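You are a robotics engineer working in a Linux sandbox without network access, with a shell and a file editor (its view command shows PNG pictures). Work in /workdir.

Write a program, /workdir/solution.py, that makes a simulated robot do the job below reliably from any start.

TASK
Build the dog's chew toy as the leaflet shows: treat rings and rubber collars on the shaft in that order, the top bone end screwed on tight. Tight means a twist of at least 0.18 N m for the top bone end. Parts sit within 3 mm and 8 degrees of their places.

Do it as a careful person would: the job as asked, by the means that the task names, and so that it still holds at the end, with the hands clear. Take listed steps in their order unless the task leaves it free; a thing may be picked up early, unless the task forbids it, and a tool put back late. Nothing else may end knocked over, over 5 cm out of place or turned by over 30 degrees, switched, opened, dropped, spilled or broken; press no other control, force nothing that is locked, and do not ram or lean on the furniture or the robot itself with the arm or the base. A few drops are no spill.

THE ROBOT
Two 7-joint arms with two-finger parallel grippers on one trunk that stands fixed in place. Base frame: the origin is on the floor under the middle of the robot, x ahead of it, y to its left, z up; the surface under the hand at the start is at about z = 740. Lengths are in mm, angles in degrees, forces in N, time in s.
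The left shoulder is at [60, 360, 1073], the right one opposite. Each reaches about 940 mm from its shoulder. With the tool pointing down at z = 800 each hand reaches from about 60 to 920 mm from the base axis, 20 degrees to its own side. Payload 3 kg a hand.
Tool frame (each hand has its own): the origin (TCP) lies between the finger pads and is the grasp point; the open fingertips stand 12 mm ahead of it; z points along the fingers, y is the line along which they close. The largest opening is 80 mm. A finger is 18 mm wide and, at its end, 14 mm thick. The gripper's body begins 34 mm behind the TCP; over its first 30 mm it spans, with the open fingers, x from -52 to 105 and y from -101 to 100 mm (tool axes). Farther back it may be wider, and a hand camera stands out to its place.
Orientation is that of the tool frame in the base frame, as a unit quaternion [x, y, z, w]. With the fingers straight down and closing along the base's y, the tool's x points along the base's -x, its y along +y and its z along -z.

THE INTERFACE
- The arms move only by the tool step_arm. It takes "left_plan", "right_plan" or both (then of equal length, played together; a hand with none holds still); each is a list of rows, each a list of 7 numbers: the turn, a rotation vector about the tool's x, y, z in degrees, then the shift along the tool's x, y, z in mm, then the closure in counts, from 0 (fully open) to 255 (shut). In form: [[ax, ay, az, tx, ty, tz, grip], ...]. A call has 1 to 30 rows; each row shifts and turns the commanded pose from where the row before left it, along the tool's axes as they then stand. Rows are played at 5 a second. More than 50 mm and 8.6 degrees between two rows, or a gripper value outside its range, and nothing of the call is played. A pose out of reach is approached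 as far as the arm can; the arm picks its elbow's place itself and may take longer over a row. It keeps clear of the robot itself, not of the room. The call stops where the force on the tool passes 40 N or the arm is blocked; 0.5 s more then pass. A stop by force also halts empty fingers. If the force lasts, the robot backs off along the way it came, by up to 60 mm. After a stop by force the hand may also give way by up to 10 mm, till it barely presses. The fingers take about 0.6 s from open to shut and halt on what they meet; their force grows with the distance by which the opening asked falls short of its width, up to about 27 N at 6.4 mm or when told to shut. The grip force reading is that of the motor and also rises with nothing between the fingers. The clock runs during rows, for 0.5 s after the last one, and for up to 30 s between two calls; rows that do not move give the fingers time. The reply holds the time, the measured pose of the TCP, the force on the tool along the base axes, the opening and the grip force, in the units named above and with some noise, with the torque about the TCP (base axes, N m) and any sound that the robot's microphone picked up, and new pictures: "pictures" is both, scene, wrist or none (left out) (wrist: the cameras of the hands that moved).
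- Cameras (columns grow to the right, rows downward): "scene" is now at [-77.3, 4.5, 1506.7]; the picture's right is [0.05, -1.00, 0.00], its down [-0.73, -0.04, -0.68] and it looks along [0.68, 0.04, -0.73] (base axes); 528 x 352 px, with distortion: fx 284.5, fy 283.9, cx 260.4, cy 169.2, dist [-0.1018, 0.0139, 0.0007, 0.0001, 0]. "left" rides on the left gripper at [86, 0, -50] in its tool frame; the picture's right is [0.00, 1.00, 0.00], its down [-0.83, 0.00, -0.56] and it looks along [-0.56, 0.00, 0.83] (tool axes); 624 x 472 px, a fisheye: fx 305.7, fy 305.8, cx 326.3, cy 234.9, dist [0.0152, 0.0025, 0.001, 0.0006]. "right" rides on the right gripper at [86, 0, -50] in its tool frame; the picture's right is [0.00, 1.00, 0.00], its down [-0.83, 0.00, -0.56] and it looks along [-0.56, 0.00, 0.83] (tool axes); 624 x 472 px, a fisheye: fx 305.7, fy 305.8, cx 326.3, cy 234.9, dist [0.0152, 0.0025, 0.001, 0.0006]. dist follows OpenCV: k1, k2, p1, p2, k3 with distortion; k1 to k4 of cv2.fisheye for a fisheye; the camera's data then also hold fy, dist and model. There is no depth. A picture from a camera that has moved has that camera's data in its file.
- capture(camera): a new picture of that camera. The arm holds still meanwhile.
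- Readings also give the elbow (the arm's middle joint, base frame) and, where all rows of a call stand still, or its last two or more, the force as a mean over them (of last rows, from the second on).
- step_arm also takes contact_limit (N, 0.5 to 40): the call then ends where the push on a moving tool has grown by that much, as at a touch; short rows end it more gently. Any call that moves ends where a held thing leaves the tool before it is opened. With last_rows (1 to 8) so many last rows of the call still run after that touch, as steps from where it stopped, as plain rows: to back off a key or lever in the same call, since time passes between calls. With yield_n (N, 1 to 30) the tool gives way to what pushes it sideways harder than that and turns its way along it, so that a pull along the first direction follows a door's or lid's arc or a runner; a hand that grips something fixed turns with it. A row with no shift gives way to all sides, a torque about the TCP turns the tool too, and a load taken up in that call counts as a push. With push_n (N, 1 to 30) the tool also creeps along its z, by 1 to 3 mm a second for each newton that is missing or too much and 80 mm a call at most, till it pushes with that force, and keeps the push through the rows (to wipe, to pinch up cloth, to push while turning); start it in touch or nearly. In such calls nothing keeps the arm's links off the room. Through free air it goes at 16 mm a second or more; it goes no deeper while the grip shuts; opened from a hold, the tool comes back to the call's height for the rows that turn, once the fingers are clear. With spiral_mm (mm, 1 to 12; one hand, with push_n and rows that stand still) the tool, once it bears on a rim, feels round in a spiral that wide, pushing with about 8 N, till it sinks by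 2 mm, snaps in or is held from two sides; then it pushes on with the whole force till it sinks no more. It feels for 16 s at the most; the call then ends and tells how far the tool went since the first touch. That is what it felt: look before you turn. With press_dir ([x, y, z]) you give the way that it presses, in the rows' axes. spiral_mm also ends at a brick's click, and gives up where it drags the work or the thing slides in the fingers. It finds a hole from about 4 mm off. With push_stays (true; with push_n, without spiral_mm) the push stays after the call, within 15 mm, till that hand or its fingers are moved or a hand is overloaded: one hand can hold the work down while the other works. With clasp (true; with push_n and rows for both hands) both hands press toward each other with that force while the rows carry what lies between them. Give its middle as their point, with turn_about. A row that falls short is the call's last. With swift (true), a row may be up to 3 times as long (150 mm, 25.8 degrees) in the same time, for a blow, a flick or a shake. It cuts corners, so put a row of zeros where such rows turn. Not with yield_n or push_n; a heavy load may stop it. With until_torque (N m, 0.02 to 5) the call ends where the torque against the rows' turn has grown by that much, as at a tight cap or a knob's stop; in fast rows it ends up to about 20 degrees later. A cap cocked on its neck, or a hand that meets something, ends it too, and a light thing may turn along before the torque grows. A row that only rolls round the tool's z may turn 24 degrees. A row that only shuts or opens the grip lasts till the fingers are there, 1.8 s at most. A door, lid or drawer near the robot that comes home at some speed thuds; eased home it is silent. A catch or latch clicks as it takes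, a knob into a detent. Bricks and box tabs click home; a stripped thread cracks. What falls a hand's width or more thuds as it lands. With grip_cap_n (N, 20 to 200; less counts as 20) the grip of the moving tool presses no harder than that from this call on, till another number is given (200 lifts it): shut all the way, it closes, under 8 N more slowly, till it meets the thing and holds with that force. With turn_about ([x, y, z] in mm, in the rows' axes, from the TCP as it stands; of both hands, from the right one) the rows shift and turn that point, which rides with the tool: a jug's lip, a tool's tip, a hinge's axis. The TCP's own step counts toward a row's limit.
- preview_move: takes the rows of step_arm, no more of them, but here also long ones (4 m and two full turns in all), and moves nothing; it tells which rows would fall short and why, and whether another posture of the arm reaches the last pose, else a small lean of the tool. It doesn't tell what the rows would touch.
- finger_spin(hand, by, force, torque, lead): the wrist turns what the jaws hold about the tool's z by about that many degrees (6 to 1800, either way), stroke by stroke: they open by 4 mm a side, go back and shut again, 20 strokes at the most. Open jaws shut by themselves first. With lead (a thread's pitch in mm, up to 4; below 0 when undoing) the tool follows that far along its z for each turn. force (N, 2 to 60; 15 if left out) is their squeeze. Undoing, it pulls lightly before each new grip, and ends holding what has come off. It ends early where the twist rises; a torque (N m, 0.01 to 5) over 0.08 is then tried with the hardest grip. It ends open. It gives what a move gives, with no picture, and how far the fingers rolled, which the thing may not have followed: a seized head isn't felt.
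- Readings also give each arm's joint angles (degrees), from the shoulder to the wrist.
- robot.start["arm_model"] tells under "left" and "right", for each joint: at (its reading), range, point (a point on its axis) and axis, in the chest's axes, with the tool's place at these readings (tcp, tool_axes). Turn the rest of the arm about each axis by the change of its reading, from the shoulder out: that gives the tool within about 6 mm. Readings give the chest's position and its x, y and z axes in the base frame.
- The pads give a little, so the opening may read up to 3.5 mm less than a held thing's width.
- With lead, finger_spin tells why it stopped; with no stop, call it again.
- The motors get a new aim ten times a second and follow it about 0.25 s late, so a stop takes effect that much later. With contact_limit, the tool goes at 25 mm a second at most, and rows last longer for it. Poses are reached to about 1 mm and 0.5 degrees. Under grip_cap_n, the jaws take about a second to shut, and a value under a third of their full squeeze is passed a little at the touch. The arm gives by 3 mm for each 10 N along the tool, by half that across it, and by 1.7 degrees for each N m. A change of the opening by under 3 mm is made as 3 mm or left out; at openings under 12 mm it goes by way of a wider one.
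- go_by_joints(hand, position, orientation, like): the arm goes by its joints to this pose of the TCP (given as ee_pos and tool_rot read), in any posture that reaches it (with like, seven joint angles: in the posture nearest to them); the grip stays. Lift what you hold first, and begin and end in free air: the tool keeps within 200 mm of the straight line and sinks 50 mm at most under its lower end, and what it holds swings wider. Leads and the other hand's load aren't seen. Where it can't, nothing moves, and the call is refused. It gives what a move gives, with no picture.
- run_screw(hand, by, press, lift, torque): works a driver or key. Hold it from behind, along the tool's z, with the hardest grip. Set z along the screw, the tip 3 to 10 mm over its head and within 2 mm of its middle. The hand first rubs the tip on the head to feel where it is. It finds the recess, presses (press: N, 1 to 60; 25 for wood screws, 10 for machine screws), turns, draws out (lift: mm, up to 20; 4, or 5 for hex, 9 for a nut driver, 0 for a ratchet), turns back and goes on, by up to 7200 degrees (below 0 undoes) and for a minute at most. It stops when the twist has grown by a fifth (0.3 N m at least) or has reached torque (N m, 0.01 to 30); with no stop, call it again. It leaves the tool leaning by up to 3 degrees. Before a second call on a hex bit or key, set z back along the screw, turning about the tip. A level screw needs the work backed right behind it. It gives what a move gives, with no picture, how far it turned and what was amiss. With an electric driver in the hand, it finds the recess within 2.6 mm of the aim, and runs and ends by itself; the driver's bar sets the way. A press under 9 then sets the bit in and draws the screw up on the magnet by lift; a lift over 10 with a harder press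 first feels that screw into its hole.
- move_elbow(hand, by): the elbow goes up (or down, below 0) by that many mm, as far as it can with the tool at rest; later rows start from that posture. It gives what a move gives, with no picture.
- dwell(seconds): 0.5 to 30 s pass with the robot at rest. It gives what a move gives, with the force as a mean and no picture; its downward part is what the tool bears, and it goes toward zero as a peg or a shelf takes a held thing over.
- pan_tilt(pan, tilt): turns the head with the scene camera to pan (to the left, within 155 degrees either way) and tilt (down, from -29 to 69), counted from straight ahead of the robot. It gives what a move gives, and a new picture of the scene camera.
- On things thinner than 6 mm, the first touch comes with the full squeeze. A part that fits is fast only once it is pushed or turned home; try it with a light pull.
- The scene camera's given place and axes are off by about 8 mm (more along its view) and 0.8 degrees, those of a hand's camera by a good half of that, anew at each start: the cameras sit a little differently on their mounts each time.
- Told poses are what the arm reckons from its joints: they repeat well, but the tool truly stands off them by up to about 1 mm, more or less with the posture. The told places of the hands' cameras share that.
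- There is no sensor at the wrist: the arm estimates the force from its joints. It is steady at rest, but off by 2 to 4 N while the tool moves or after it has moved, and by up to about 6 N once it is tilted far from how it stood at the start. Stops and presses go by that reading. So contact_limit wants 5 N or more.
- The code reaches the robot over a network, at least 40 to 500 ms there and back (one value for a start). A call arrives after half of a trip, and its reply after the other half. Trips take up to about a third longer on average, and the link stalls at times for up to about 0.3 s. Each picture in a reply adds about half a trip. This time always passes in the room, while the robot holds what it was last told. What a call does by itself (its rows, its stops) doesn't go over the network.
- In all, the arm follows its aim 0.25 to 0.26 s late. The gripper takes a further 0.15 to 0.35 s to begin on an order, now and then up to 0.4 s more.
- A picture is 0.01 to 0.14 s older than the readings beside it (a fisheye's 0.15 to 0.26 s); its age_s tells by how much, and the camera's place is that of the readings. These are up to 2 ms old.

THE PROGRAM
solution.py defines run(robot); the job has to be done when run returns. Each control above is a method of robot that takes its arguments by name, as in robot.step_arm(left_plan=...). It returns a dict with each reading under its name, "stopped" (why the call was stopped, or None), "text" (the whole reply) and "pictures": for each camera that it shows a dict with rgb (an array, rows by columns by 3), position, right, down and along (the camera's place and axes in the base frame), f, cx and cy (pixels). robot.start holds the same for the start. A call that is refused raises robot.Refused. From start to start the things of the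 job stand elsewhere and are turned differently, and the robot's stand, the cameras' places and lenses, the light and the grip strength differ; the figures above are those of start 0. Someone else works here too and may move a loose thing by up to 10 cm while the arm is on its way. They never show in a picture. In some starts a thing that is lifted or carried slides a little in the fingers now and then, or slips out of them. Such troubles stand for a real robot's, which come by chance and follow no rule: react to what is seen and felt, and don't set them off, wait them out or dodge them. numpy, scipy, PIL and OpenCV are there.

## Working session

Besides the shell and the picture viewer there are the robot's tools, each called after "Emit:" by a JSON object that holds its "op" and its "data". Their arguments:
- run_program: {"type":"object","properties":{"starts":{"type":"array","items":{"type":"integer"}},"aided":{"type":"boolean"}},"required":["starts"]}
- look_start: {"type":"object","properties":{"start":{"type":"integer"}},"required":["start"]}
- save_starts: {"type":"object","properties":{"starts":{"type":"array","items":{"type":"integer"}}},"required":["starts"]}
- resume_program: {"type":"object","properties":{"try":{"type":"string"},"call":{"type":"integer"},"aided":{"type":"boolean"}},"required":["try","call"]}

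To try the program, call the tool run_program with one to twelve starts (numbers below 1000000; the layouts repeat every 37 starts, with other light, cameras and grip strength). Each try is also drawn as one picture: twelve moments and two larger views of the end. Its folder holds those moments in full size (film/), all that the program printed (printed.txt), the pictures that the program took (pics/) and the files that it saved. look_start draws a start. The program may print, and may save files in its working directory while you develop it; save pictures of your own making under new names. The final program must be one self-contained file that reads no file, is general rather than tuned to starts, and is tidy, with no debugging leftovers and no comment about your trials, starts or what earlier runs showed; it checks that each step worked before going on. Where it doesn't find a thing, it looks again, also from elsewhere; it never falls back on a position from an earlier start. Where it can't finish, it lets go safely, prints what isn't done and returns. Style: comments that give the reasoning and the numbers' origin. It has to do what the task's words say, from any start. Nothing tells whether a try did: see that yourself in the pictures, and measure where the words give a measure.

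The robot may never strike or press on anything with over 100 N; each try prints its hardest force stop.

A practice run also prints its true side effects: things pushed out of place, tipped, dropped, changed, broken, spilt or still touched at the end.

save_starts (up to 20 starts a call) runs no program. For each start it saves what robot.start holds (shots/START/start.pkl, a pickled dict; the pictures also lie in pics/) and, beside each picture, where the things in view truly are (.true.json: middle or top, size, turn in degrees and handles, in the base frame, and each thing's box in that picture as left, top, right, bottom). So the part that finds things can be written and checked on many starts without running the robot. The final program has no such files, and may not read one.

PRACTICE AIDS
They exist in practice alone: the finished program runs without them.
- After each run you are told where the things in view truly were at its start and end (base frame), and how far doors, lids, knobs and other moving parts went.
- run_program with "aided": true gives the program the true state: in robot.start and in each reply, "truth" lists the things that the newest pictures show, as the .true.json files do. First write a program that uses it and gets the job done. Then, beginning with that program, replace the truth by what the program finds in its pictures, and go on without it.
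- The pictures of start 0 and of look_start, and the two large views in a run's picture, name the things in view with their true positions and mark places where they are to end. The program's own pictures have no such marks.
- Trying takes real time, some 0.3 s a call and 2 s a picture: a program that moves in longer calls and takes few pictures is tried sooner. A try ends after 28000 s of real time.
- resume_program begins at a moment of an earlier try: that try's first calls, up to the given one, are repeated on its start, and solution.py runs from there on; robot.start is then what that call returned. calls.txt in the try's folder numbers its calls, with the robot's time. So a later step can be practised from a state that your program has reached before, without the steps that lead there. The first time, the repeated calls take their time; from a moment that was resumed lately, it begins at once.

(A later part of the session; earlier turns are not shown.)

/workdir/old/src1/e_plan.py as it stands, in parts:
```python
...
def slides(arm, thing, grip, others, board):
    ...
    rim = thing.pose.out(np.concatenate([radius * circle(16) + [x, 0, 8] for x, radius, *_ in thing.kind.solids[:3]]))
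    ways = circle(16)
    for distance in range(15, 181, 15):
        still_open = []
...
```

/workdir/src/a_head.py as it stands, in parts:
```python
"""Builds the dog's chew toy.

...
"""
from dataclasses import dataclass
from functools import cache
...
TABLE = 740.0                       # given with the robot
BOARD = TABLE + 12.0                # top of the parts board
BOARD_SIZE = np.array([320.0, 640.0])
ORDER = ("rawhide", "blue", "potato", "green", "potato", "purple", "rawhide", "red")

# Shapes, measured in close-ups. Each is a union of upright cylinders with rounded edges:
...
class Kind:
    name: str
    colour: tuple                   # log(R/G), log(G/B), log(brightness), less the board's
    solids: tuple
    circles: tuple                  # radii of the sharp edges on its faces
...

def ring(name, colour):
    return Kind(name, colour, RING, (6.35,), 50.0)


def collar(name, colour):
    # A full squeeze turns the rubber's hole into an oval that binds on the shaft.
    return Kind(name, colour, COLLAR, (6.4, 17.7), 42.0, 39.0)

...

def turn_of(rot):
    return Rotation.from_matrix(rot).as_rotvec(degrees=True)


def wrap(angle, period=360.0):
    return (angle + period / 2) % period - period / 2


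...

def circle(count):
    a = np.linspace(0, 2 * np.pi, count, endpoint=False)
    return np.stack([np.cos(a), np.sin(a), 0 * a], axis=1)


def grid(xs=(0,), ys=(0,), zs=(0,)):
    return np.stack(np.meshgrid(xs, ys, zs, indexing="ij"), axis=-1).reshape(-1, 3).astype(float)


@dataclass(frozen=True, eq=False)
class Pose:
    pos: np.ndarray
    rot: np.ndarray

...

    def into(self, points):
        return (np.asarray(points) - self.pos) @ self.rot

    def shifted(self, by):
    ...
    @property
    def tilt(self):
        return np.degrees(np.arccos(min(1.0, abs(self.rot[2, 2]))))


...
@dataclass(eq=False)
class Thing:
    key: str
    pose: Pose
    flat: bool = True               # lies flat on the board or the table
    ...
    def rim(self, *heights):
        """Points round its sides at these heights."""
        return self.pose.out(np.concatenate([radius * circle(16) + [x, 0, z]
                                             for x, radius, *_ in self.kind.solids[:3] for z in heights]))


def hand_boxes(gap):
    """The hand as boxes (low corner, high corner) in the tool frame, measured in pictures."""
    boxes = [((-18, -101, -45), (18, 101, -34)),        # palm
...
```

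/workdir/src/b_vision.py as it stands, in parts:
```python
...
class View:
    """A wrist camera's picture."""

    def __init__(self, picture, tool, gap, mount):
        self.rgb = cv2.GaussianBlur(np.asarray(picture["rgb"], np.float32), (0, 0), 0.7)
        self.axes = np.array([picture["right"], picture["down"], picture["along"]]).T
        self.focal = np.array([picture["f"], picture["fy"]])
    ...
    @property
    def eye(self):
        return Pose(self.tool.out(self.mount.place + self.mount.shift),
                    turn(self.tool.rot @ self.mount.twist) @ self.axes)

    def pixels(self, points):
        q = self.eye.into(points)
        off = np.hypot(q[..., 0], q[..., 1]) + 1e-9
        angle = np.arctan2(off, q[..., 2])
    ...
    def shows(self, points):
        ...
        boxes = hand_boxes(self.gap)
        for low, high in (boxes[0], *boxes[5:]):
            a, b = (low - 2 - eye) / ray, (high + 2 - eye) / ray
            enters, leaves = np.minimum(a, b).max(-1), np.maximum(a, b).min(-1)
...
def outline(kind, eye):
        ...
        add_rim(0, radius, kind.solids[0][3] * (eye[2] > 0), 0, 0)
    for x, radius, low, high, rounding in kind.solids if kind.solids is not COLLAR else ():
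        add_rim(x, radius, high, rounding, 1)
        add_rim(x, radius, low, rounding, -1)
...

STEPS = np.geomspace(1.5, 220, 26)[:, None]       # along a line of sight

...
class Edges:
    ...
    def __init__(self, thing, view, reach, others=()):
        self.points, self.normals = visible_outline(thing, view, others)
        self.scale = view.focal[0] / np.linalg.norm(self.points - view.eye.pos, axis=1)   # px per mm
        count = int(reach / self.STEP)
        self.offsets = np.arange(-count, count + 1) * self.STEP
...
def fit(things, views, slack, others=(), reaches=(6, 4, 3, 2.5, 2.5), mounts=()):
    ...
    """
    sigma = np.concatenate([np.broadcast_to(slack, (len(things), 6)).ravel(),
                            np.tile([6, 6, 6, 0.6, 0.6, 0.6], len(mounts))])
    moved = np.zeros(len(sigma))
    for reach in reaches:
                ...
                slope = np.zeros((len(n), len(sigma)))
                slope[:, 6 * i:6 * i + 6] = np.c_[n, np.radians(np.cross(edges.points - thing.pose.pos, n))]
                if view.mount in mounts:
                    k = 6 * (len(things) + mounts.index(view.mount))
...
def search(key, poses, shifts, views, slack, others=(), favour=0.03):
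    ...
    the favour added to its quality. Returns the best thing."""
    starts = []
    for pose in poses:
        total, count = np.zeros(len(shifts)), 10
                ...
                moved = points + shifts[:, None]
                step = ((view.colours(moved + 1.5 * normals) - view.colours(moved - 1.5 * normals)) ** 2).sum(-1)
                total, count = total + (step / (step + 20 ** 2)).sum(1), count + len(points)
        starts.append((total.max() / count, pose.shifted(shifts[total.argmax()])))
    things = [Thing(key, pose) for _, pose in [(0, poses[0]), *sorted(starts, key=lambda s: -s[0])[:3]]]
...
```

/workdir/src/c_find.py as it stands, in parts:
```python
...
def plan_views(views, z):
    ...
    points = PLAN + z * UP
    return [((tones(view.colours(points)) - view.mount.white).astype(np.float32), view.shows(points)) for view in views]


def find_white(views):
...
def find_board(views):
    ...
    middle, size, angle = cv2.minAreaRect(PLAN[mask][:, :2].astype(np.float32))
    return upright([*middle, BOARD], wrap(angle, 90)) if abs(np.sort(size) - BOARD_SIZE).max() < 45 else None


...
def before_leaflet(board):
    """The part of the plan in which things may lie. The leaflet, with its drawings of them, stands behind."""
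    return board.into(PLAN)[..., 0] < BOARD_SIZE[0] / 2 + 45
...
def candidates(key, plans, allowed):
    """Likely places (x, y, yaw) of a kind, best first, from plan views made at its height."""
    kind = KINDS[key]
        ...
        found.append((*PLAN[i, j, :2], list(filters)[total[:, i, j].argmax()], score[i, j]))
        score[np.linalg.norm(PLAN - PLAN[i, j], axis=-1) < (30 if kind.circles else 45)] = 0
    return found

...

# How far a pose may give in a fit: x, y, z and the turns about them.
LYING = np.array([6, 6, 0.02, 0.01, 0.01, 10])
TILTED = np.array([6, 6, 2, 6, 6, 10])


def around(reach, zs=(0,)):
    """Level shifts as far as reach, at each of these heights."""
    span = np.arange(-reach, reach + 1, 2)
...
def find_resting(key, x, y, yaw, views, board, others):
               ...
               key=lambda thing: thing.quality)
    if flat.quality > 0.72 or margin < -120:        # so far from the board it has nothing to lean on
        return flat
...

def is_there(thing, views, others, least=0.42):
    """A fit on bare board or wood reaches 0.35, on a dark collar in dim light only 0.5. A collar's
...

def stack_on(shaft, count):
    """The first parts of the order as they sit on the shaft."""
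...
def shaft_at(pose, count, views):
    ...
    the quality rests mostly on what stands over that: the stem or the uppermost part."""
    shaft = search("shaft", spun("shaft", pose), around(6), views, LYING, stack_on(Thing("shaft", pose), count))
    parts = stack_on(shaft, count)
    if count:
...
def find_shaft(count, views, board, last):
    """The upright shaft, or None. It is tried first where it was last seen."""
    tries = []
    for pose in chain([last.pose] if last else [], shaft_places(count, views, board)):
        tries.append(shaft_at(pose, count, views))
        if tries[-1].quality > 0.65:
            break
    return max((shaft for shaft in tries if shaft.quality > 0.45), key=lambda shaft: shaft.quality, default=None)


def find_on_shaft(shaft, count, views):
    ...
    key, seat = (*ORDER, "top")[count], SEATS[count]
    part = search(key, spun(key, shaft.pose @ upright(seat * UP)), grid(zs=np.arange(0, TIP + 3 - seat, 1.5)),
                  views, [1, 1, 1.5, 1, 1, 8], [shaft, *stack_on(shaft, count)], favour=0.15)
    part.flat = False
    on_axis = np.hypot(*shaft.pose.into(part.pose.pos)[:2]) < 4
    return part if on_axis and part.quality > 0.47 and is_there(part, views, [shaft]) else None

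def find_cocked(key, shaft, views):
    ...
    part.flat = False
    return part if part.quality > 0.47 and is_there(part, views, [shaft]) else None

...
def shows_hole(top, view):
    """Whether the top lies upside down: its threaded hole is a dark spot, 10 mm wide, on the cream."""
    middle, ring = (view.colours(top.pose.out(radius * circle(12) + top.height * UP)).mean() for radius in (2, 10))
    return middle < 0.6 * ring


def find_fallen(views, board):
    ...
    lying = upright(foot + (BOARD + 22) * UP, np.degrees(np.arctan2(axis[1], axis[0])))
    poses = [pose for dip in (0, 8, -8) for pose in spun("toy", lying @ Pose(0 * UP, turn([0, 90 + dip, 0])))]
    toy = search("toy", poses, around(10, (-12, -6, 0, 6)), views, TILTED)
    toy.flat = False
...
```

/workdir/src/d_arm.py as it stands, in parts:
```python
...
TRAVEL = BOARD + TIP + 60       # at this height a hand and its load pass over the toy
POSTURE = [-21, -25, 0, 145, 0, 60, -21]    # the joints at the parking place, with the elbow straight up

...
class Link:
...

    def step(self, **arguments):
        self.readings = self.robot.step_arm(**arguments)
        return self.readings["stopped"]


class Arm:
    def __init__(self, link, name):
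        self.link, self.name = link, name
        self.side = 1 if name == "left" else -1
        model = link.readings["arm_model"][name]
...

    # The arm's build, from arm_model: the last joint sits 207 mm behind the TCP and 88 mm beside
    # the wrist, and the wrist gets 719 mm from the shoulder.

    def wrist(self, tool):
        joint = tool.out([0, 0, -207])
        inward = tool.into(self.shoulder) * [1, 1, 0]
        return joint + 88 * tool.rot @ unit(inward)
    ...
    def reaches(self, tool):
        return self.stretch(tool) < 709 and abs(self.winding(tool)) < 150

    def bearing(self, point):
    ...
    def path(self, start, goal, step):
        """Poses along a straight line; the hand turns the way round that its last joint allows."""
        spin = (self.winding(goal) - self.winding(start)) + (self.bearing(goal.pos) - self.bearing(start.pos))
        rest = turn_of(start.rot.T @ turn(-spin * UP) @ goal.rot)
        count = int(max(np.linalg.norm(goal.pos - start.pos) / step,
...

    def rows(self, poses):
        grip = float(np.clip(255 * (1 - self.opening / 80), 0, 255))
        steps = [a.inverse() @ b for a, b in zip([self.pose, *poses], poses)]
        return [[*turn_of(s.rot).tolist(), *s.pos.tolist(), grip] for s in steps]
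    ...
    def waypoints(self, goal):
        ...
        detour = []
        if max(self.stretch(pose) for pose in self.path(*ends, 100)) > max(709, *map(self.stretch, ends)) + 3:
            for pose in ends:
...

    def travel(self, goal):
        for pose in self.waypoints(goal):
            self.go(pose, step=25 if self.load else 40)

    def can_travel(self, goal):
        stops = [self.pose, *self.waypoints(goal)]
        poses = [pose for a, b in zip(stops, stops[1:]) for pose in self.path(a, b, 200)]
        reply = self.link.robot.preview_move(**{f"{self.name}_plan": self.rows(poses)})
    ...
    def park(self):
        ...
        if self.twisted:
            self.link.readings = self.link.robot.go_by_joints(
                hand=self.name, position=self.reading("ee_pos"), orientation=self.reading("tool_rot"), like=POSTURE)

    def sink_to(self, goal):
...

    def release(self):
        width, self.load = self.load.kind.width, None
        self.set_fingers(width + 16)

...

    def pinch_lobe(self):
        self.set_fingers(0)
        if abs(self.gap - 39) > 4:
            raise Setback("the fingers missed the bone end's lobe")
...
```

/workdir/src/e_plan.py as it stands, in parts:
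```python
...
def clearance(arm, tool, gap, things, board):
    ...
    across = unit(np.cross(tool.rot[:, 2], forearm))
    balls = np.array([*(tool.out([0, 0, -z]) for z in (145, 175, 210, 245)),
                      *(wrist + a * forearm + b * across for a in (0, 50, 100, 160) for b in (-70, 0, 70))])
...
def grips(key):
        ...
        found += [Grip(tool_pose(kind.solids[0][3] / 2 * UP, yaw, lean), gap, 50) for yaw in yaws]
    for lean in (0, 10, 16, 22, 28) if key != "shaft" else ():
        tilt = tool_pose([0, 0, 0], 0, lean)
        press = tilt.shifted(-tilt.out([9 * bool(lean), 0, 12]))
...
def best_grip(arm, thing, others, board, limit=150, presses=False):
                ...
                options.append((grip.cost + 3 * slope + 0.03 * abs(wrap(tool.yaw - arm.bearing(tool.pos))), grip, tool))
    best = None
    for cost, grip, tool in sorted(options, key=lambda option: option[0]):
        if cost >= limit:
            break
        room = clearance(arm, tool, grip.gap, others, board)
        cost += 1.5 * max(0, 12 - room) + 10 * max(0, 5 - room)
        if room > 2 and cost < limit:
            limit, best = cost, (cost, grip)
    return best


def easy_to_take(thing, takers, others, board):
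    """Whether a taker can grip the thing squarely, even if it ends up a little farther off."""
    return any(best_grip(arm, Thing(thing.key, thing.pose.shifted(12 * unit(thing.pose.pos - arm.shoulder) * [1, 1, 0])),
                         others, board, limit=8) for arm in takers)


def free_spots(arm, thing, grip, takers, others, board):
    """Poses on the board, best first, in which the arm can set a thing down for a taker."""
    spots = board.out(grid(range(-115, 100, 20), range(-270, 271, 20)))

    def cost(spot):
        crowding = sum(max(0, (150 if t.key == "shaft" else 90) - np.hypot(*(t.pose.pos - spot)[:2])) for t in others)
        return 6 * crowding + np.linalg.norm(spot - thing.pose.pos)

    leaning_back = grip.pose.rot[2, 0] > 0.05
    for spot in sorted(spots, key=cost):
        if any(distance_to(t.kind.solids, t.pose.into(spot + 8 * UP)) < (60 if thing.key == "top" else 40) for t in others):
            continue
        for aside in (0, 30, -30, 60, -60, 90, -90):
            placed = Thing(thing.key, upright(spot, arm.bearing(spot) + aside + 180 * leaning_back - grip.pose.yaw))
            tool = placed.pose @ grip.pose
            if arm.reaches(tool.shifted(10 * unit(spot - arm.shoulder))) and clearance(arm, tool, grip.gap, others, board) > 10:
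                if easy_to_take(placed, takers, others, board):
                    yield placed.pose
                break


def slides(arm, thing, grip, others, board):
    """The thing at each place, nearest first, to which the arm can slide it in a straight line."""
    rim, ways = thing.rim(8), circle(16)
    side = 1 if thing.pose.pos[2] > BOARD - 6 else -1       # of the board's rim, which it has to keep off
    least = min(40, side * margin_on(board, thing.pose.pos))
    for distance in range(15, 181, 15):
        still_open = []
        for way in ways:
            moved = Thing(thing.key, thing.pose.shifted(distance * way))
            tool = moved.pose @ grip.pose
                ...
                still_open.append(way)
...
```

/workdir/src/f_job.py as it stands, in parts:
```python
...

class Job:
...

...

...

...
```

```bash
cd /workdir; rm -rf old/src6; cp -r src old/src6; python3 - <<'E'
from ed import *
# ---------------- head
between(A,'"""Builds','from dataclasses','''"""Builds the dog's chew toy: eight rings and collars onto the bone shaft, then the top, screwed tight.

1. Each wrist camera looks at the board from three sides. The parts are picked out by colour and
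   measured by fitting their outlines to the edges in the pictures. All six pictures have to agree,
   which also corrects the cameras' mounts.
2. Part by part, in the leaflet's order: a close look, a grip from above, one picture of part and
   shaft together, and a feeling move down over the tip. Another picture has to show it seated.
3. The top bone end is set on the tip, tried with a light pull, and screwed down stroke by stroke.
4. The other hand holds the lower end for the last twist, and the toy is stood back in its place.

A check that fails raises a Setback. Everything is then looked for anew, and the work goes on from
what is seen. Lengths are in mm and angles in degrees, in the base frame unless a name says otherwise.
"""
''')
sub(A,'''BOARD = TABLE + 12.0                # top of the parts board
BOARD_SIZE = np.array([320.0, 640.0])
ORDER = ("rawhide", "blue", "potato", "green", "potato", "purple", "rawhide", "red")
''','''BOARD = TABLE + 12.0                # top of the parts board, a slate 12 mm thick
BOARD_SIZE = np.array([320.0, 640.0])
# From the bottom up, as the leaflet shows it.
ORDER = ("rawhide", "blue", "potato", "green", "potato", "purple", "rawhide", "red")
''')
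sub(A,'''    colour: tuple                   # log(R/G), log(G/B), log(brightness), less the board's
''','''    colour: tuple                   # log(R/G), log(G/B), log(brightness) in pictures, less the board's
''')
sub(A,'''def ring(name, colour):
    return''','''def ring(name, colour):
    """Hard, so the jaws may shut on it."""
    return''')
sub(A,'''    # A full squeeze turns the rubber's hole into an oval that binds on the shaft.
''','''    """A full squeeze would turn the rubber's hole into an oval that binds on the shaft; 3 mm do not."""
''')
sub(A,'''def turn_of(rot):
''','''def turn_of(rot):
    """Rotation vector of a rotation matrix."""
''')
sub(A,'''def wrap(angle, period=360.0):
''','''def wrap(angle, period=360.0):
    """The equal angle that is nearest to 0."""
''')
sub(A,'''def circle(count):
''','''def circle(count):
    """Level unit vectors, evenly spread."""
''')
sub(A,'''def grid(xs=(0,), ys=(0,), zs=(0,)):
''','''def grid(xs=(0,), ys=(0,), zs=(0,)):
    """All points with these coordinates, as rows."""
''')
sub(A,'''class Pose:
''','''class Pose:
    """A frame within its parent frame; a @ b is b, given in a."""
''')
sub(A,'''    def into(self, points):
''','''    def into(self, points):
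        """From the parent into this frame."""
''')
sub(A,'''    def tilt(self):
''','''    def tilt(self):
        """Of the z axis from the vertical, whether it points up or down."""
''')
sub(A,'''class Thing:
''','''class Thing:
    """A piece of the kit, where it is taken to be."""
''')
sub(A,'''        return self.pose.out(np.concatenate([radius * circle(16) + [x, 0, z]
                                             for x, radius, *_ in self.kind.solids[:3] for z in heights]))
''','''        rims = [radius * circle(16) + [x, 0, z] for x, radius, *_ in self.kind.solids[:3] for z in heights]
        return self.pose.out(np.concatenate(rims))
''')
sub(A,'''    """The hand as boxes (low corner, high corner) in the tool frame, measured in pictures."""''',
'''    """The hand as boxes (low corner, high corner) in the tool frame: its told sizes, refined from pictures."""''')
# ---------------- vision
sub(B,'''    """A wrist camera's picture."""
''','''    """A wrist camera's picture, with the hand's pose and opening when it was taken."""
''')
sub(B,'''        self.rgb = cv2.GaussianBlur(np.asarray(picture["rgb"], np.float32), (0, 0), 0.7)
''','''        self.rgb = cv2.GaussianBlur(np.asarray(picture["rgb"], np.float32), (0, 0), 0.7)    # evens out grain
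''')
sub(B,'''    def eye(self):
''','''    def eye(self):
        """The camera's pose, with the mount's error taken out."""
''')
sub(B,'''    def pixels(self, points):
''','''    def pixels(self, points):
        """Where points appear, by OpenCV's fisheye model."""
''')
sub(B,'''        for low, high in (boxes[0], *boxes[5:]):
''','''        for low, high in (boxes[0], *boxes[5:]):        # palm and fingers
''')
sub(B,'''    for x, radius, low, high, rounding in kind.solids if kind.solids is not COLLAR else ():
''','''    smooth = kind.solids if kind.solids is not COLLAR else ()       # a collar's side is all nubs
    for x, radius, low, high, rounding in smooth:
''')
sub(B,'''STEPS = np.geomspace(1.5, 220, 26)[:, None]       # along a line of sight''','''STEPS = np.geomspace(1.5, 220, 26)[:, None]       # at which a line of sight is tested; the toy is 148 long''')
sub(B,'''        self.scale = view.focal[0] / np.linalg.norm(self.points - view.eye.pos, axis=1)   # px per mm
''','''        self.scale = view.focal[0] / np.linalg.norm(self.points - view.eye.pos, axis=1)     # px per mm
''')
sub(B,'''    sigma = np.concatenate([np.broadcast_to(slack, (len(things), 6)).ravel(),
                            np.tile([6, 6, 6, 0.6, 0.6, 0.6], len(mounts))])
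''','''    sigma = np.concatenate([np.broadcast_to(slack, (len(things), 6)).ravel(),
                            np.tile([6, 6, 6, 0.6, 0.6, 0.6], len(mounts))])      # a mount's told error
''')
sub(B,'''                slope[:, 6 * i:6 * i + 6] = np.c_[n, np.radians(np.cross(edges.points - thing.pose.pos, n))]
''','''                lever = edges.points - thing.pose.pos
                slope[:, 6 * i:6 * i + 6] = np.c_[n, np.radians(np.cross(lever, n))]
''')
sub(B,'''    starts = []
''','''    rough = []
''')
sub(B,'''                step = ((view.colours(moved + 1.5 * normals) - view.colours(moved - 1.5 * normals)) ** 2).sum(-1)
''','''                outside, inside = (view.colours(moved + way * normals) for way in (1.5, -1.5))
                step = ((outside - inside) ** 2).sum(-1)
''')
between(B,"        starts.append((total",None,'''        rough.append((total.max() / count, pose.shifted(shifts[total.argmax()])))
    expected = Thing(key, poses[0])
    fit([expected], views, slack, others)
    rivals = [Thing(key, pose) for _, pose in sorted(rough, key=lambda scored: -scored[0])[:3]]
    for rival in rivals:
        fit([rival], views, slack, others, (8, 6, 4, 3, 2.5, 2.5))
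    return max([expected, *rivals], key=lambda thing: thing.quality + favour * (thing is expected))
''')
# ---------------- find
sub(C,'''    return [((tones(view.colours(points)) - view.mount.white).astype(np.float32), view.shows(points)) for view in views]
''','''    return [((tones(view.colours(points)) - view.mount.white).astype(np.float32), view.shows(points))
            for view in views]
''')
sub(C,'''    return upright([*middle, BOARD], wrap(angle, 90)) if abs(np.sort(size) - BOARD_SIZE).max() < 45 else None
''','''    if abs(np.sort(size) - BOARD_SIZE).max() > 45:      # more than mounts not yet corrected would explain
        return None
    return upright([*middle, BOARD], wrap(angle, 90))
''')
sub(C,'''    """The part of the plan in which things may lie. The leaflet, with its drawings of them, stands behind."""''',
'''    """Where in the plan things may lie. The leaflet, with its drawings of them, stands behind that."""''')
sub(C,'''    """Likely places (x, y, yaw) of a kind, best first, from plan views made at its height."""''',
'''    """Likely places (x, y, yaw, score) of a kind, best first, from plan views made at its height."""''')
sub(C,'''        score[np.linalg.norm(PLAN - PLAN[i, j], axis=-1) < (30 if kind.circles else 45)] = 0
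''','''        score[np.linalg.norm(PLAN - PLAN[i, j], axis=-1) < (30 if kind.circles else 45)] = 0     # its extent
''')
sub(C,'''# How far a pose may give in a fit: x, y, z and the turns about them.
LYING = np.array([6, 6, 0.02, 0.01, 0.01, 10])
TILTED = np.array([6, 6, 2, 6, 6, 10])
''','''# How far a pose may give in a fit: x, y, z and the turns about them.
LYING = np.array([6, 6, 0.02, 0.01, 0.01, 10])
TILTED = np.array([6, 6, 2, 6, 6, 10])
# Qualities of fits. The grain of bare board or wood gives up to 0.35, a dark collar in dim light
# 0.5, a part in plain view 0.7 to 0.9.
FAINT, FAIR, CLEAR = 0.42, 0.47, 0.72
''')
sub(C,"    if flat.quality > 0.72 or margin < -120:        # so far","    if flat.quality > CLEAR or margin < -120:       # so far")
between(C,"def is_there(","def stack_on",'''def is_there(thing, views, others, least=FAINT):
    """Whether outline and colour both match. A collar's colour is like nothing else, so a rough
    match will do for it."""
    return thing.quality > least and colour_match(thing, views, others) > (0.02 if thing.kind.squeeze else 0.1)


def find_loose(key, count, views, plans, board, taken):
    """Up to count things of a kind that lie about, away from those that are taken."""
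    found = []
    for x, y, yaw, _ in candidates(key, plans, before_leaflet(board)):
        others = [*taken, *found]
        if sum(thing.quality > 0.6 for thing in found) >= count:
            break
        if all(np.hypot(*(other.pose.pos[:2] - (x, y))) > 28 for other in others):
            thing = find_resting(key, x, y, yaw, views, board, others)
            if is_there(thing, views, others):
                found.append(thing)
    return sorted(found, key=lambda thing: -thing.quality)[:count]


''')
sub(C,'''    shaft = search("shaft", spun("shaft", pose), around(6), views, LYING, stack_on(Thing("shaft", pose), count))
''','''    hiding = stack_on(Thing("shaft", pose), count)
    shaft = search("shaft", spun("shaft", pose), around(6), views, LYING, hiding)
''')
sub(C,'''    tries = []
    for pose in chain([last.pose] if last else [], shaft_places(count, views, board)):
        tries.append(shaft_at(pose, count, views))
        if tries[-1].quality > 0.65:
            break
    return max((shaft for shaft in tries if shaft.quality > 0.45), key=lambda shaft: shaft.quality, default=None)
''','''    best = None
    for pose in chain([last.pose] if last else [], shaft_places(count, views, board)):
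        shaft = shaft_at(pose, count, views)
        if shaft.quality > (best.quality if best else 0.45):
            best = shaft
        if shaft.quality > 0.65:
            break
    return best
''')
sub(C,'''    """The upright shaft, or None. It is tried first where it was last seen."""''','''    """The upright shaft, or None. It is looked for first where it was last seen."""''')
sub(C,'''    part = search(key, spun(key, shaft.pose @ upright(seat * UP)), grid(zs=np.arange(0, TIP + 3 - seat, 1.5)),
                  views, [1, 1, 1.5, 1, 1, 8], [shaft, *stack_on(shaft, count)], favour=0.15)
''','''    poses, heights = spun(key, shaft.pose @ upright(seat * UP)), grid(zs=np.arange(0, TIP + 3 - seat, 1.5))
    # Seen from above a height is unsure, so the seat is favoured.
    part = search(key, poses, heights, views, [1, 1, 1.5, 1, 1, 8], [shaft, *stack_on(shaft, count)], 0.15)
''')
sub(C,"    return part if on_axis and part.quality > 0.47 and is_there(part, views, [shaft]) else None","    return part if on_axis and is_there(part, views, [shaft], FAIR) else None")
sub(C,"    return part if part.quality > 0.47 and is_there(part, views, [shaft]) else None","    return part if is_there(part, views, [shaft], FAIR) else None")
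sub(C,'''    middle, ring = (view.colours(top.pose.out(radius * circle(12) + top.height * UP)).mean() for radius in (2, 10))
    return middle < 0.6 * ring
''','''    middle, border = (view.colours(top.pose.out(r * circle(12) + top.height * UP)).mean() for r in (2, 10))
    return middle < 0.6 * border
''')
sub(C,'''    poses = [pose for dip in (0, 8, -8) for pose in spun("toy", lying @ Pose(0 * UP, turn([0, 90 + dip, 0])))]
''','''    poses = [pose for dip in (90, 98, 82) for pose in spun("toy", lying @ Pose(0 * UP, turn([0, dip, 0])))]
''')
E
cat src/[a-y]_*.py | awk 'length>110 {print NR": "$0}'
```

```text
198:     """The hand as boxes (low corner, high corner) in the tool frame: its told sizes, refined from pictures."""
601:     return thing.quality > least and colour_match(thing, views, others) > (0.02 if thing.kind.squeeze else 0.1)
761:         return Pose(np.array(self.reading("ee_pos")), Rotation.from_quat(self.reading("tool_rot")).as_matrix())
878:                 hand=self.name, position=self.reading("ee_pos"), orientation=self.reading("tool_rot"), like=POSTURE)
885:             if self.play(self.path(self.pose, stage, 15)) or above < 9 and self.pose.pos[2] > stage.pos[2] + 2.5:
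920:         return self.reading("moment")[2] + np.cross(self.pose.pos - point, self.reading("contact_force"))[2] / 1000
949:         stopped = self.play([start.turned(-degrees * k / count * UP, axis) for k in range(1, count + 1)], **options)
997:         near = (points[:, 2] - radii < top + 30) & (np.hypot(*(points - thing.pose.pos)[:, :2].T) - radii < 80)
1036:         found += [Grip(upright(kind.solids[0][3] * UP, yaw) @ press, 0, 55 + lean) for yaw in range(0, 360, 20)]
1047:                 slope = np.degrees(np.arcsin(abs(tool.rot[2, 1])))       # of the line along which the jaws close
1048:                 options.append((grip.cost + 3 * slope + 0.03 * abs(wrap(tool.yaw - arm.bearing(tool.pos))), grip, tool))
1062:     return any(best_grip(arm, Thing(thing.key, thing.pose.shifted(12 * unit(thing.pose.pos - arm.shoulder) * [1, 1, 0])),
1071:         crowding = sum(max(0, (150 if t.key == "shaft" else 90) - np.hypot(*(t.pose.pos - spot)[:2])) for t in others)
1076:         if any(distance_to(t.kind.solids, t.pose.into(spot + 8 * UP)) < (60 if thing.key == "top" else 40) for t in others):
1079:             placed = Thing(thing.key, upright(spot, arm.bearing(spot) + aside + 180 * leaning_back - grip.pose.yaw))
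1081:             if arm.reaches(tool.shifted(10 * unit(spot - arm.shoulder))) and clearance(arm, tool, grip.gap, others, board) > 10:
1098:                     and all(distance_to(t.kind.solids, t.pose.into(rim + distance * way)).min() > 6 for t in others)
1111:             if all(any(best_grip(a, Thing(thing.key, moved.pose.shifted(off)), others, board, limit) for a in arms)
1254:         if not is_there(seen, [view], others, 0.42 if thing.pose.tilt < 50 else 0.33):     # on edge, little of it shows
1265:         yaws = [0] if arm.load.kind.circles else [0, 5, -5, 10, -10]     # the play of a waist between the fingers
1268:         swings = [arm.carried.turned(angle * tool.rot[:, 1], tool.pos) for angle in sorted(range(-48, 49, 6), key=abs)]
1269:         swung = search(key, swings, grid(range(-16, 17, 2), zs=range(-6, 17, 2)) @ tool.rot.T, [view], [3] * 3 + [6] * 3, others)
1291:                 options.append((cost + 30 * handover + 0.002 * abs(thing.pose.pos[1] - arm.shoulder[1]), arm, grip))
1369:             over = tool_pose([*middle[:2], edge + 4], arm.bearing(middle))      # fingertips 8 mm under the edge
1371:             if all(arm.reaches(p) and clearance(arm, p, 0, self.besides(thing), self.board) > 3 for p in (start, end)):
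1399:             goal = found and next((moved for moved in slides(arm, self.shaft, found[1], self.loose, self.board)
1640:         options = [(*found, arm) for arm in self.arms for found in [best_grip(arm, toy, [], self.board)] if found]
1649:             giver.travel(tool_pose([self.board.pos[0] - 60, 0, BOARD + 70 + grip.pose.pos[2]], -90 * giver.side, 90))
1668:         self.done = self.twist > TWIST_LEAST and turned > TURN_LEAST and is_seated(self.top, self.shaft, self.count)
```

```bash
cd /workdir; python3 - <<'E'
from ed import *
sub(A,'''    """The hand as boxes (low corner, high corner) in the tool frame: its told sizes, refined from pictures."""''',
'''    """The hand as boxes (low and high corner) in the tool frame: its told sizes, refined from pictures."""''')
sub(C,'''    return thing.quality > least and colour_match(thing, views, others) > (0.02 if thing.kind.squeeze else 0.1)
''','''    enough = 0.02 if thing.kind.solids is COLLAR else 0.1
    return thing.quality > least and colour_match(thing, views, others) > enough
''')
# ---------------- arm
sub(D,'''class Arm:
''','''class Arm:
    """An arm with its hand, its camera, and what it holds."""

''')
sub(D,'''    def step(self, **arguments):
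''','''    def step(self, **arguments):
        """Returns why the move was stopped, or None."""
''')
sub(D,'''        return Pose(np.array(self.reading("ee_pos")), Rotation.from_quat(self.reading("tool_rot")).as_matrix())
''','''        rot = Rotation.from_quat(self.reading("tool_rot")).as_matrix()
        return Pose(np.array(self.reading("ee_pos")), rot)
''')
sub(D,'''        return self.stretch(tool) < 709 and abs(self.winding(tool)) < 150
''','''        return self.stretch(tool) < REACH and abs(self.winding(tool)) < 150
''')
sub(D,"max(709, *map","max(REACH, *map")
sub(D,'''    # The arm's build, from arm_model: the last joint sits 207 mm behind the TCP and 88 mm beside
    # the wrist, and the wrist gets 719 mm from the shoulder.

    def wrist(self, tool):
''','''    def wrist(self, tool):
        """By arm_model, the last joint sits 207 mm behind the TCP and 88 mm beside the wrist."""
''')
sub(D,'''POSTURE = ''','''REACH = 709                     # from shoulder to wrist: the 719 of arm_model, less a reserve
POSTURE = ''')
sub(D,'''    def rows(self, poses):
''','''    def rows(self, poses):
        """The rows for step_arm that lead through the poses."""
''')
sub(D,'''        """Poses along a straight line; the hand turns the way round that its last joint allows."""
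        spin = (self.winding(goal) - self.winding(start)) + (self.bearing(goal.pos) - self.bearing(start.pos))
''','''        """Poses along a straight line, step mm and a fifth as many degrees apart, like the limits of
        a row. The hand turns the way round that its last joint allows."""
        spin = self.winding(goal) - self.winding(start) + self.bearing(goal.pos) - self.bearing(start.pos)
''')
sub(D,'''    def travel(self, goal):
''','''    def travel(self, goal):
        """A long move, gentler with a load."""
''')
sub(D,'''    def can_travel(self, goal):
''','''    def can_travel(self, goal):
        """Whether the joints allow the whole way; reaches() knows only two of their limits."""
''')
sub(D,'''            self.link.readings = self.link.robot.go_by_joints(
                hand=self.name, position=self.reading("ee_pos"), orientation=self.reading("tool_rot"), like=POSTURE)
''','''            here = dict(position=self.reading("ee_pos"), orientation=self.reading("tool_rot"))
            self.link.readings = self.link.robot.go_by_joints(hand=self.name, like=POSTURE, **here)
''')
sub(D,'''            if self.play(self.path(self.pose, stage, 15)) or above < 9 and self.pose.pos[2] > stage.pos[2] + 2.5:
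''','''            stopped = self.play(self.path(self.pose, stage, 15))
            if stopped or (above < 9 and self.pose.pos[2] > stage.pos[2] + 2.5):
''')
sub(D,'''    def release(self):
''','''    def release(self):
        """Opens only as far as is needed: other parts may lie close by."""
''')
sub(D,'''    def pinch_lobe(self):
''','''    def pinch_lobe(self):
        """Shuts the fingers on a bone end's lobe, which is 40 mm wide."""
''')
sub(D,'''        return self.reading("moment")[2] + np.cross(self.pose.pos - point, self.reading("contact_force"))[2] / 1000
''','''        lever = (self.pose.pos - point) / 1000
        return self.reading("moment")[2] + np.cross(lever, self.reading("contact_force"))[2]
''')
sub(D,'''        stopped = self.play([start.turned(-degrees * k / count * UP, axis) for k in range(1, count + 1)], **options)
''','''        poses = [start.turned(-degrees * k / count * UP, axis) for k in range(1, count + 1)]
        stopped = self.play(poses, **options)
''')
# ---------------- plan
sub(P,'''    balls = np.array(''','''    # Wrist and forearm as balls of 50 mm radius; the elbow may swing the forearm to either side.
    balls = np.array(''')
sub(P,'''        near = (points[:, 2] - radii < top + 30) & (np.hypot(*(points - thing.pose.pos)[:, :2].T) - radii < 80)
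''','''        aside = np.hypot(*(points - thing.pose.pos)[:, :2].T)
        near = (points[:, 2] - radii < top + 30) & (aside - radii < 80)
''')
sub(P,'''    for lean in (0, 10, 16, 22, 28) if key != "shaft" else ():
''','''    for lean in (0, 10, 16, 22, 28) if key != "shaft" else ():   # for dragging it
''')
sub(P,'''        found += [Grip(upright(kind.solids[0][3] * UP, yaw) @ press, 0, 55 + lean) for yaw in range(0, 360, 20)]
''','''        found += [Grip(upright(kind.solids[0][3] * UP, yaw) @ press, 0, 55 + lean)
                  for yaw in range(0, 360, 20)]
''')
sub(P,'''                slope = np.degrees(np.arcsin(abs(tool.rot[2, 1])))       # of the line along which the jaws close
                options.append((grip.cost + 3 * slope + 0.03 * abs(wrap(tool.yaw - arm.bearing(tool.pos))), grip, tool))
''','''                slope = np.degrees(np.arcsin(abs(tool.rot[2, 1])))      # of the line between the jaws
                aside = abs(wrap(tool.yaw - arm.bearing(tool.pos)))
                options.append((grip.cost + 3 * slope + 0.03 * aside, grip, tool))
''')
sub(P,'''        cost += 1.5 * max(0, 12 - room) + 10 * max(0, 5 - room)
''','''        cost += 1.5 * max(0, 12 - room) + 10 * max(0, 5 - room)     # places are known to about 2 mm
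''')
between(P,"def easy_to_take","def slides",'''def easy_to_take(thing, takers, others, board):
    """Whether a taker can grip the thing squarely, even if it ends up 12 mm farther off."""
    for arm in takers:
        farther = thing.pose.shifted(12 * unit(thing.pose.pos - arm.shoulder) * [1, 1, 0])
        if best_grip(arm, Thing(thing.key, farther), others, board, limit=8):
            return True
    return False


def free_spots(arm, thing, grip, takers, others, board):
    """Poses on the board, best first, in which the arm can set a thing down for a taker."""
    spots = board.out(grid(range(-115, 100, 20), range(-270, 271, 20)))
    extent = 60 if thing.key == "top" else 40       # its radius, and a finger beside it
    backward = 180 * (grip.pose.rot[2, 0] > 0.05)   # a hand that leans back reaches farther turned round

    def cost(spot):
        """A short way, but away from the other parts, and more so from the toy."""
        crowding = sum(max(0, (150 if t.key == "shaft" else 90) - np.hypot(*(t.pose.pos - spot)[:2]))
                       for t in others)
        return 6 * crowding + np.linalg.norm(spot - thing.pose.pos)

    for spot in sorted(spots, key=cost):
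        if any(distance_to(t.kind.solids, t.pose.into(spot + 8 * UP)) < extent for t in others):
            continue
        for aside in (0, 30, -30, 60, -60, 90, -90):
            placed = Thing(thing.key, upright(spot, arm.bearing(spot) + aside + backward - grip.pose.yaw))
            tool = placed.pose @ grip.pose
            if (arm.reaches(tool.shifted(10 * unit(spot - arm.shoulder)))
                    and clearance(arm, tool, grip.gap, others, board) > 10):
                if easy_to_take(placed, takers, others, board):
                    yield placed.pose
                break


''')
sub(P,'''            tool = moved.pose @ grip.pose
            if (arm.reaches(tool) and side * margin_on(board, moved.pose.pos) > least
                    and all(distance_to(t.kind.solids, t.pose.into(rim + distance * way)).min() > 6 for t in others)
''','''            tool, rim = moved.pose @ grip.pose, moved.rim(8)
            if (arm.reaches(tool) and side * margin_on(board, moved.pose.pos) > least
                    and all(distance_to(t.kind.solids, t.pose.into(rim)).min() > 6 for t in others)
''')
sub(P,"    rim, ways = thing.rim(8), circle(16)\n","    ways = circle(16)\n")
sub(P,'''            if all(any(best_grip(a, Thing(thing.key, moved.pose.shifted(off)), others, board, limit) for a in arms)
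                   for off in 10 * circle(4)):
''','''            outcomes = [Thing(thing.key, moved.pose.shifted(off)) for off in 10 * circle(4)]
            if all(any(best_grip(a, outcome, others, board, limit) for a in arms) for outcome in outcomes):
''')
# ---------------- job
sub(F,'''class Job:
''','''class Job:
    """What is known of the kit, and the steps of the work."""

''')
sub(F,'''    def bring(self, arm, pose):
''','''    def bring(self, arm, pose):
        """Only one arm is over the board at a time."""
''')
sub(F,'''    def look_around(self, first):
''','''    def look_around(self, first):
        """Surveys the board, and from other places again while something is missing."""
''')
sub(F,'''        if not is_there(seen, [view], others, 0.42 if thing.pose.tilt < 50 else 0.33):     # on edge, little of it shows
''','''        least = FAINT if thing.pose.tilt < 50 else 0.33     # of a part on edge little shows
        if not is_there(seen, [view], others, least):
''')
between(F,"        yaws = [0] if arm.load.kind.circles","        if arm.hold_known:",'''        yaws = [0] if arm.load.kind.circles else [0, 5, -5, 10, -10]    # a waist's play between the fingers
        poses = [arm.carried @ upright([0, 0, 0], yaw) for yaw in yaws]
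        slid = search(key, poses, grid(zs=range(-3, 16)) @ tool.rot.T, [view], [0.7] * 3 + [2] * 3, others)
        angles = sorted(range(-48, 49, 6), key=abs)
        poses = [arm.carried.turned(angle * tool.rot[:, 1], tool.pos) for angle in angles]
        shifts = grid(range(-16, 17, 2), zs=range(-6, 17, 2)) @ tool.rot.T
        swung = search(key, poses, shifts, [view], [3] * 3 + [6] * 3, others)
        seen = swung if swung.quality > slid.quality + 0.08 else slid
        arm.hold_known = seen.quality > FAINT
''')
sub(F,'''                handover = arm not in takers and not grip.cost
                options.append((cost + 30 * handover + 0.002 * abs(thing.pose.pos[1] - arm.shoulder[1]), arm, grip))
''','''                cost += 30 * (arm not in takers and not grip.cost)      # it would have to be set down once
                cost += 0.002 * abs(thing.pose.pos[1] - arm.shoulder[1])
                options.append((cost, arm, grip))
''')
sub(F,'''    def take(self, arm, thing, grip):
''','''    def take(self, arm, thing, grip):
        """Comes down on a thing and grips it; the opening tells whether it is between the fingers."""
''')
sub(F,'''            over = tool_pose([*middle[:2], edge + 4], arm.bearing(middle))      # fingertips 8 mm under the edge
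''','''            over = tool_pose([*middle[:2], edge + 4], arm.bearing(middle))      # fingertips 8 mm lower
''')
sub(F,'''            if all(arm.reaches(p) and clearance(arm, p, 0, self.besides(thing), self.board) > 3 for p in (start, end)):
''','''            if all(arm.reaches(pose) and clearance(arm, pose, 0, self.besides(thing), self.board) > 3
                   for pose in (start, end)):
''')
sub(F,'''            goal = found and next((moved for moved in slides(arm, self.shaft, found[1], self.loose, self.board)
                                   if self.choose(thing, moved, limit)), None)
''','''            places = slides(arm, self.shaft, found[1], self.loose, self.board) if found else ()
            goal = next((moved for moved in places if self.choose(thing, moved, limit)), None)
''')
sub(F,'''        options = [(*found, arm) for arm in self.arms for found in [best_grip(arm, toy, [], self.board)] if found]
''','''        options = [(*found, arm) for arm in self.arms if (found := best_grip(arm, toy, [], self.board))]
''')
sub(F,'''            giver.travel(tool_pose([self.board.pos[0] - 60, 0, BOARD + 70 + grip.pose.pos[2]], -90 * giver.side, 90))
''','''            giver.travel(tool_pose(self.middle + (70 + grip.pose.pos[2]) * UP, -90 * giver.side, 90))
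''')
sub(F,'''        spot = upright([self.board.pos[0] - 60, 0, BOARD], -90 * helper.side)     # both arms reach it
''','''        spot = upright(self.middle, -90 * helper.side)
''')
sub(F,'''    def other(self, arm):
''','''    @property
    def middle(self):
        """A place on the board that both arms reach from aside."""
        return np.array([self.board.pos[0] - 60, 0, BOARD])

    def other(self, arm):
''')
sub(F,'''        self.done = self.twist > TWIST_LEAST and turned > TURN_LEAST and is_seated(self.top, self.shaft, self.count)
''','''        tight = self.twist > TWIST_LEAST and turned > TURN_LEAST
        self.done = tight and is_seated(self.top, self.shaft, self.count)
''')
sub(F,'''    def step(self):
''','''    def step(self):
        """The next thing to do, by what is known to be done."""
''')
E
cat src/[a-y]_*.py | awk 'length>110 {print NR": "$0}'; ./build.sh; python3 t7.py runs/030_start14 runs/030_start33 runs/024_start25 2>&1 | cut -c1-160
```

```text
856:         if max(self.stretch(pose) for pose in self.path(*ends, 100)) > max(REACH, *map(self.stretch, ends)) + 3:
1873 solution.py
030_start14 1 count 0 True 9 shaft q0.89 9s 
030_start14 15 count 1 True 8 shaft q0.81 7s 
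030_start14 35 count 3 True 6 shaft q0.73 9s  [green q0.75 e0.7 y0 z880 t45/45]
030_start14 41 count 3 True 6 shaft q0.75 9s  [green q0.78 e0.7 y0 z880 t45/45]
030_start14 47 count 3 True 6 shaft q0.73 11s  [green q0.76 e1.2 y0 z881 t45/45]
030_start33 1 count 0 True 9 shaft q0.82 11s  [potato q0.72 e1.4 y0 z751 t25/26]
030_start33 19 count 2 True 7 shaft q0.73 8s  [potato q0.82 e1.0 y0 z751 t29/26]
030_start33 43 count 6 True 3 shaft q0.68 6s 
024_start25 1 count 0 True 9 shaft q0.92 11s  [blue q0.85 e1.3 y0 z751 t29/32]
```

```bash
cd /workdir; python3 - <<'E'
from ed import *
sub(D,"        if max(self.stretch(pose) for pose in self.path(*ends, 100)) > max(REACH, *map(self.stretch, ends)) + 3:","        if max(map(self.stretch, self.path(*ends, 100))) > max(REACH, *map(self.stretch, ends)) + 3:")
E
./build.sh
```

```text
1873 solution.py
```

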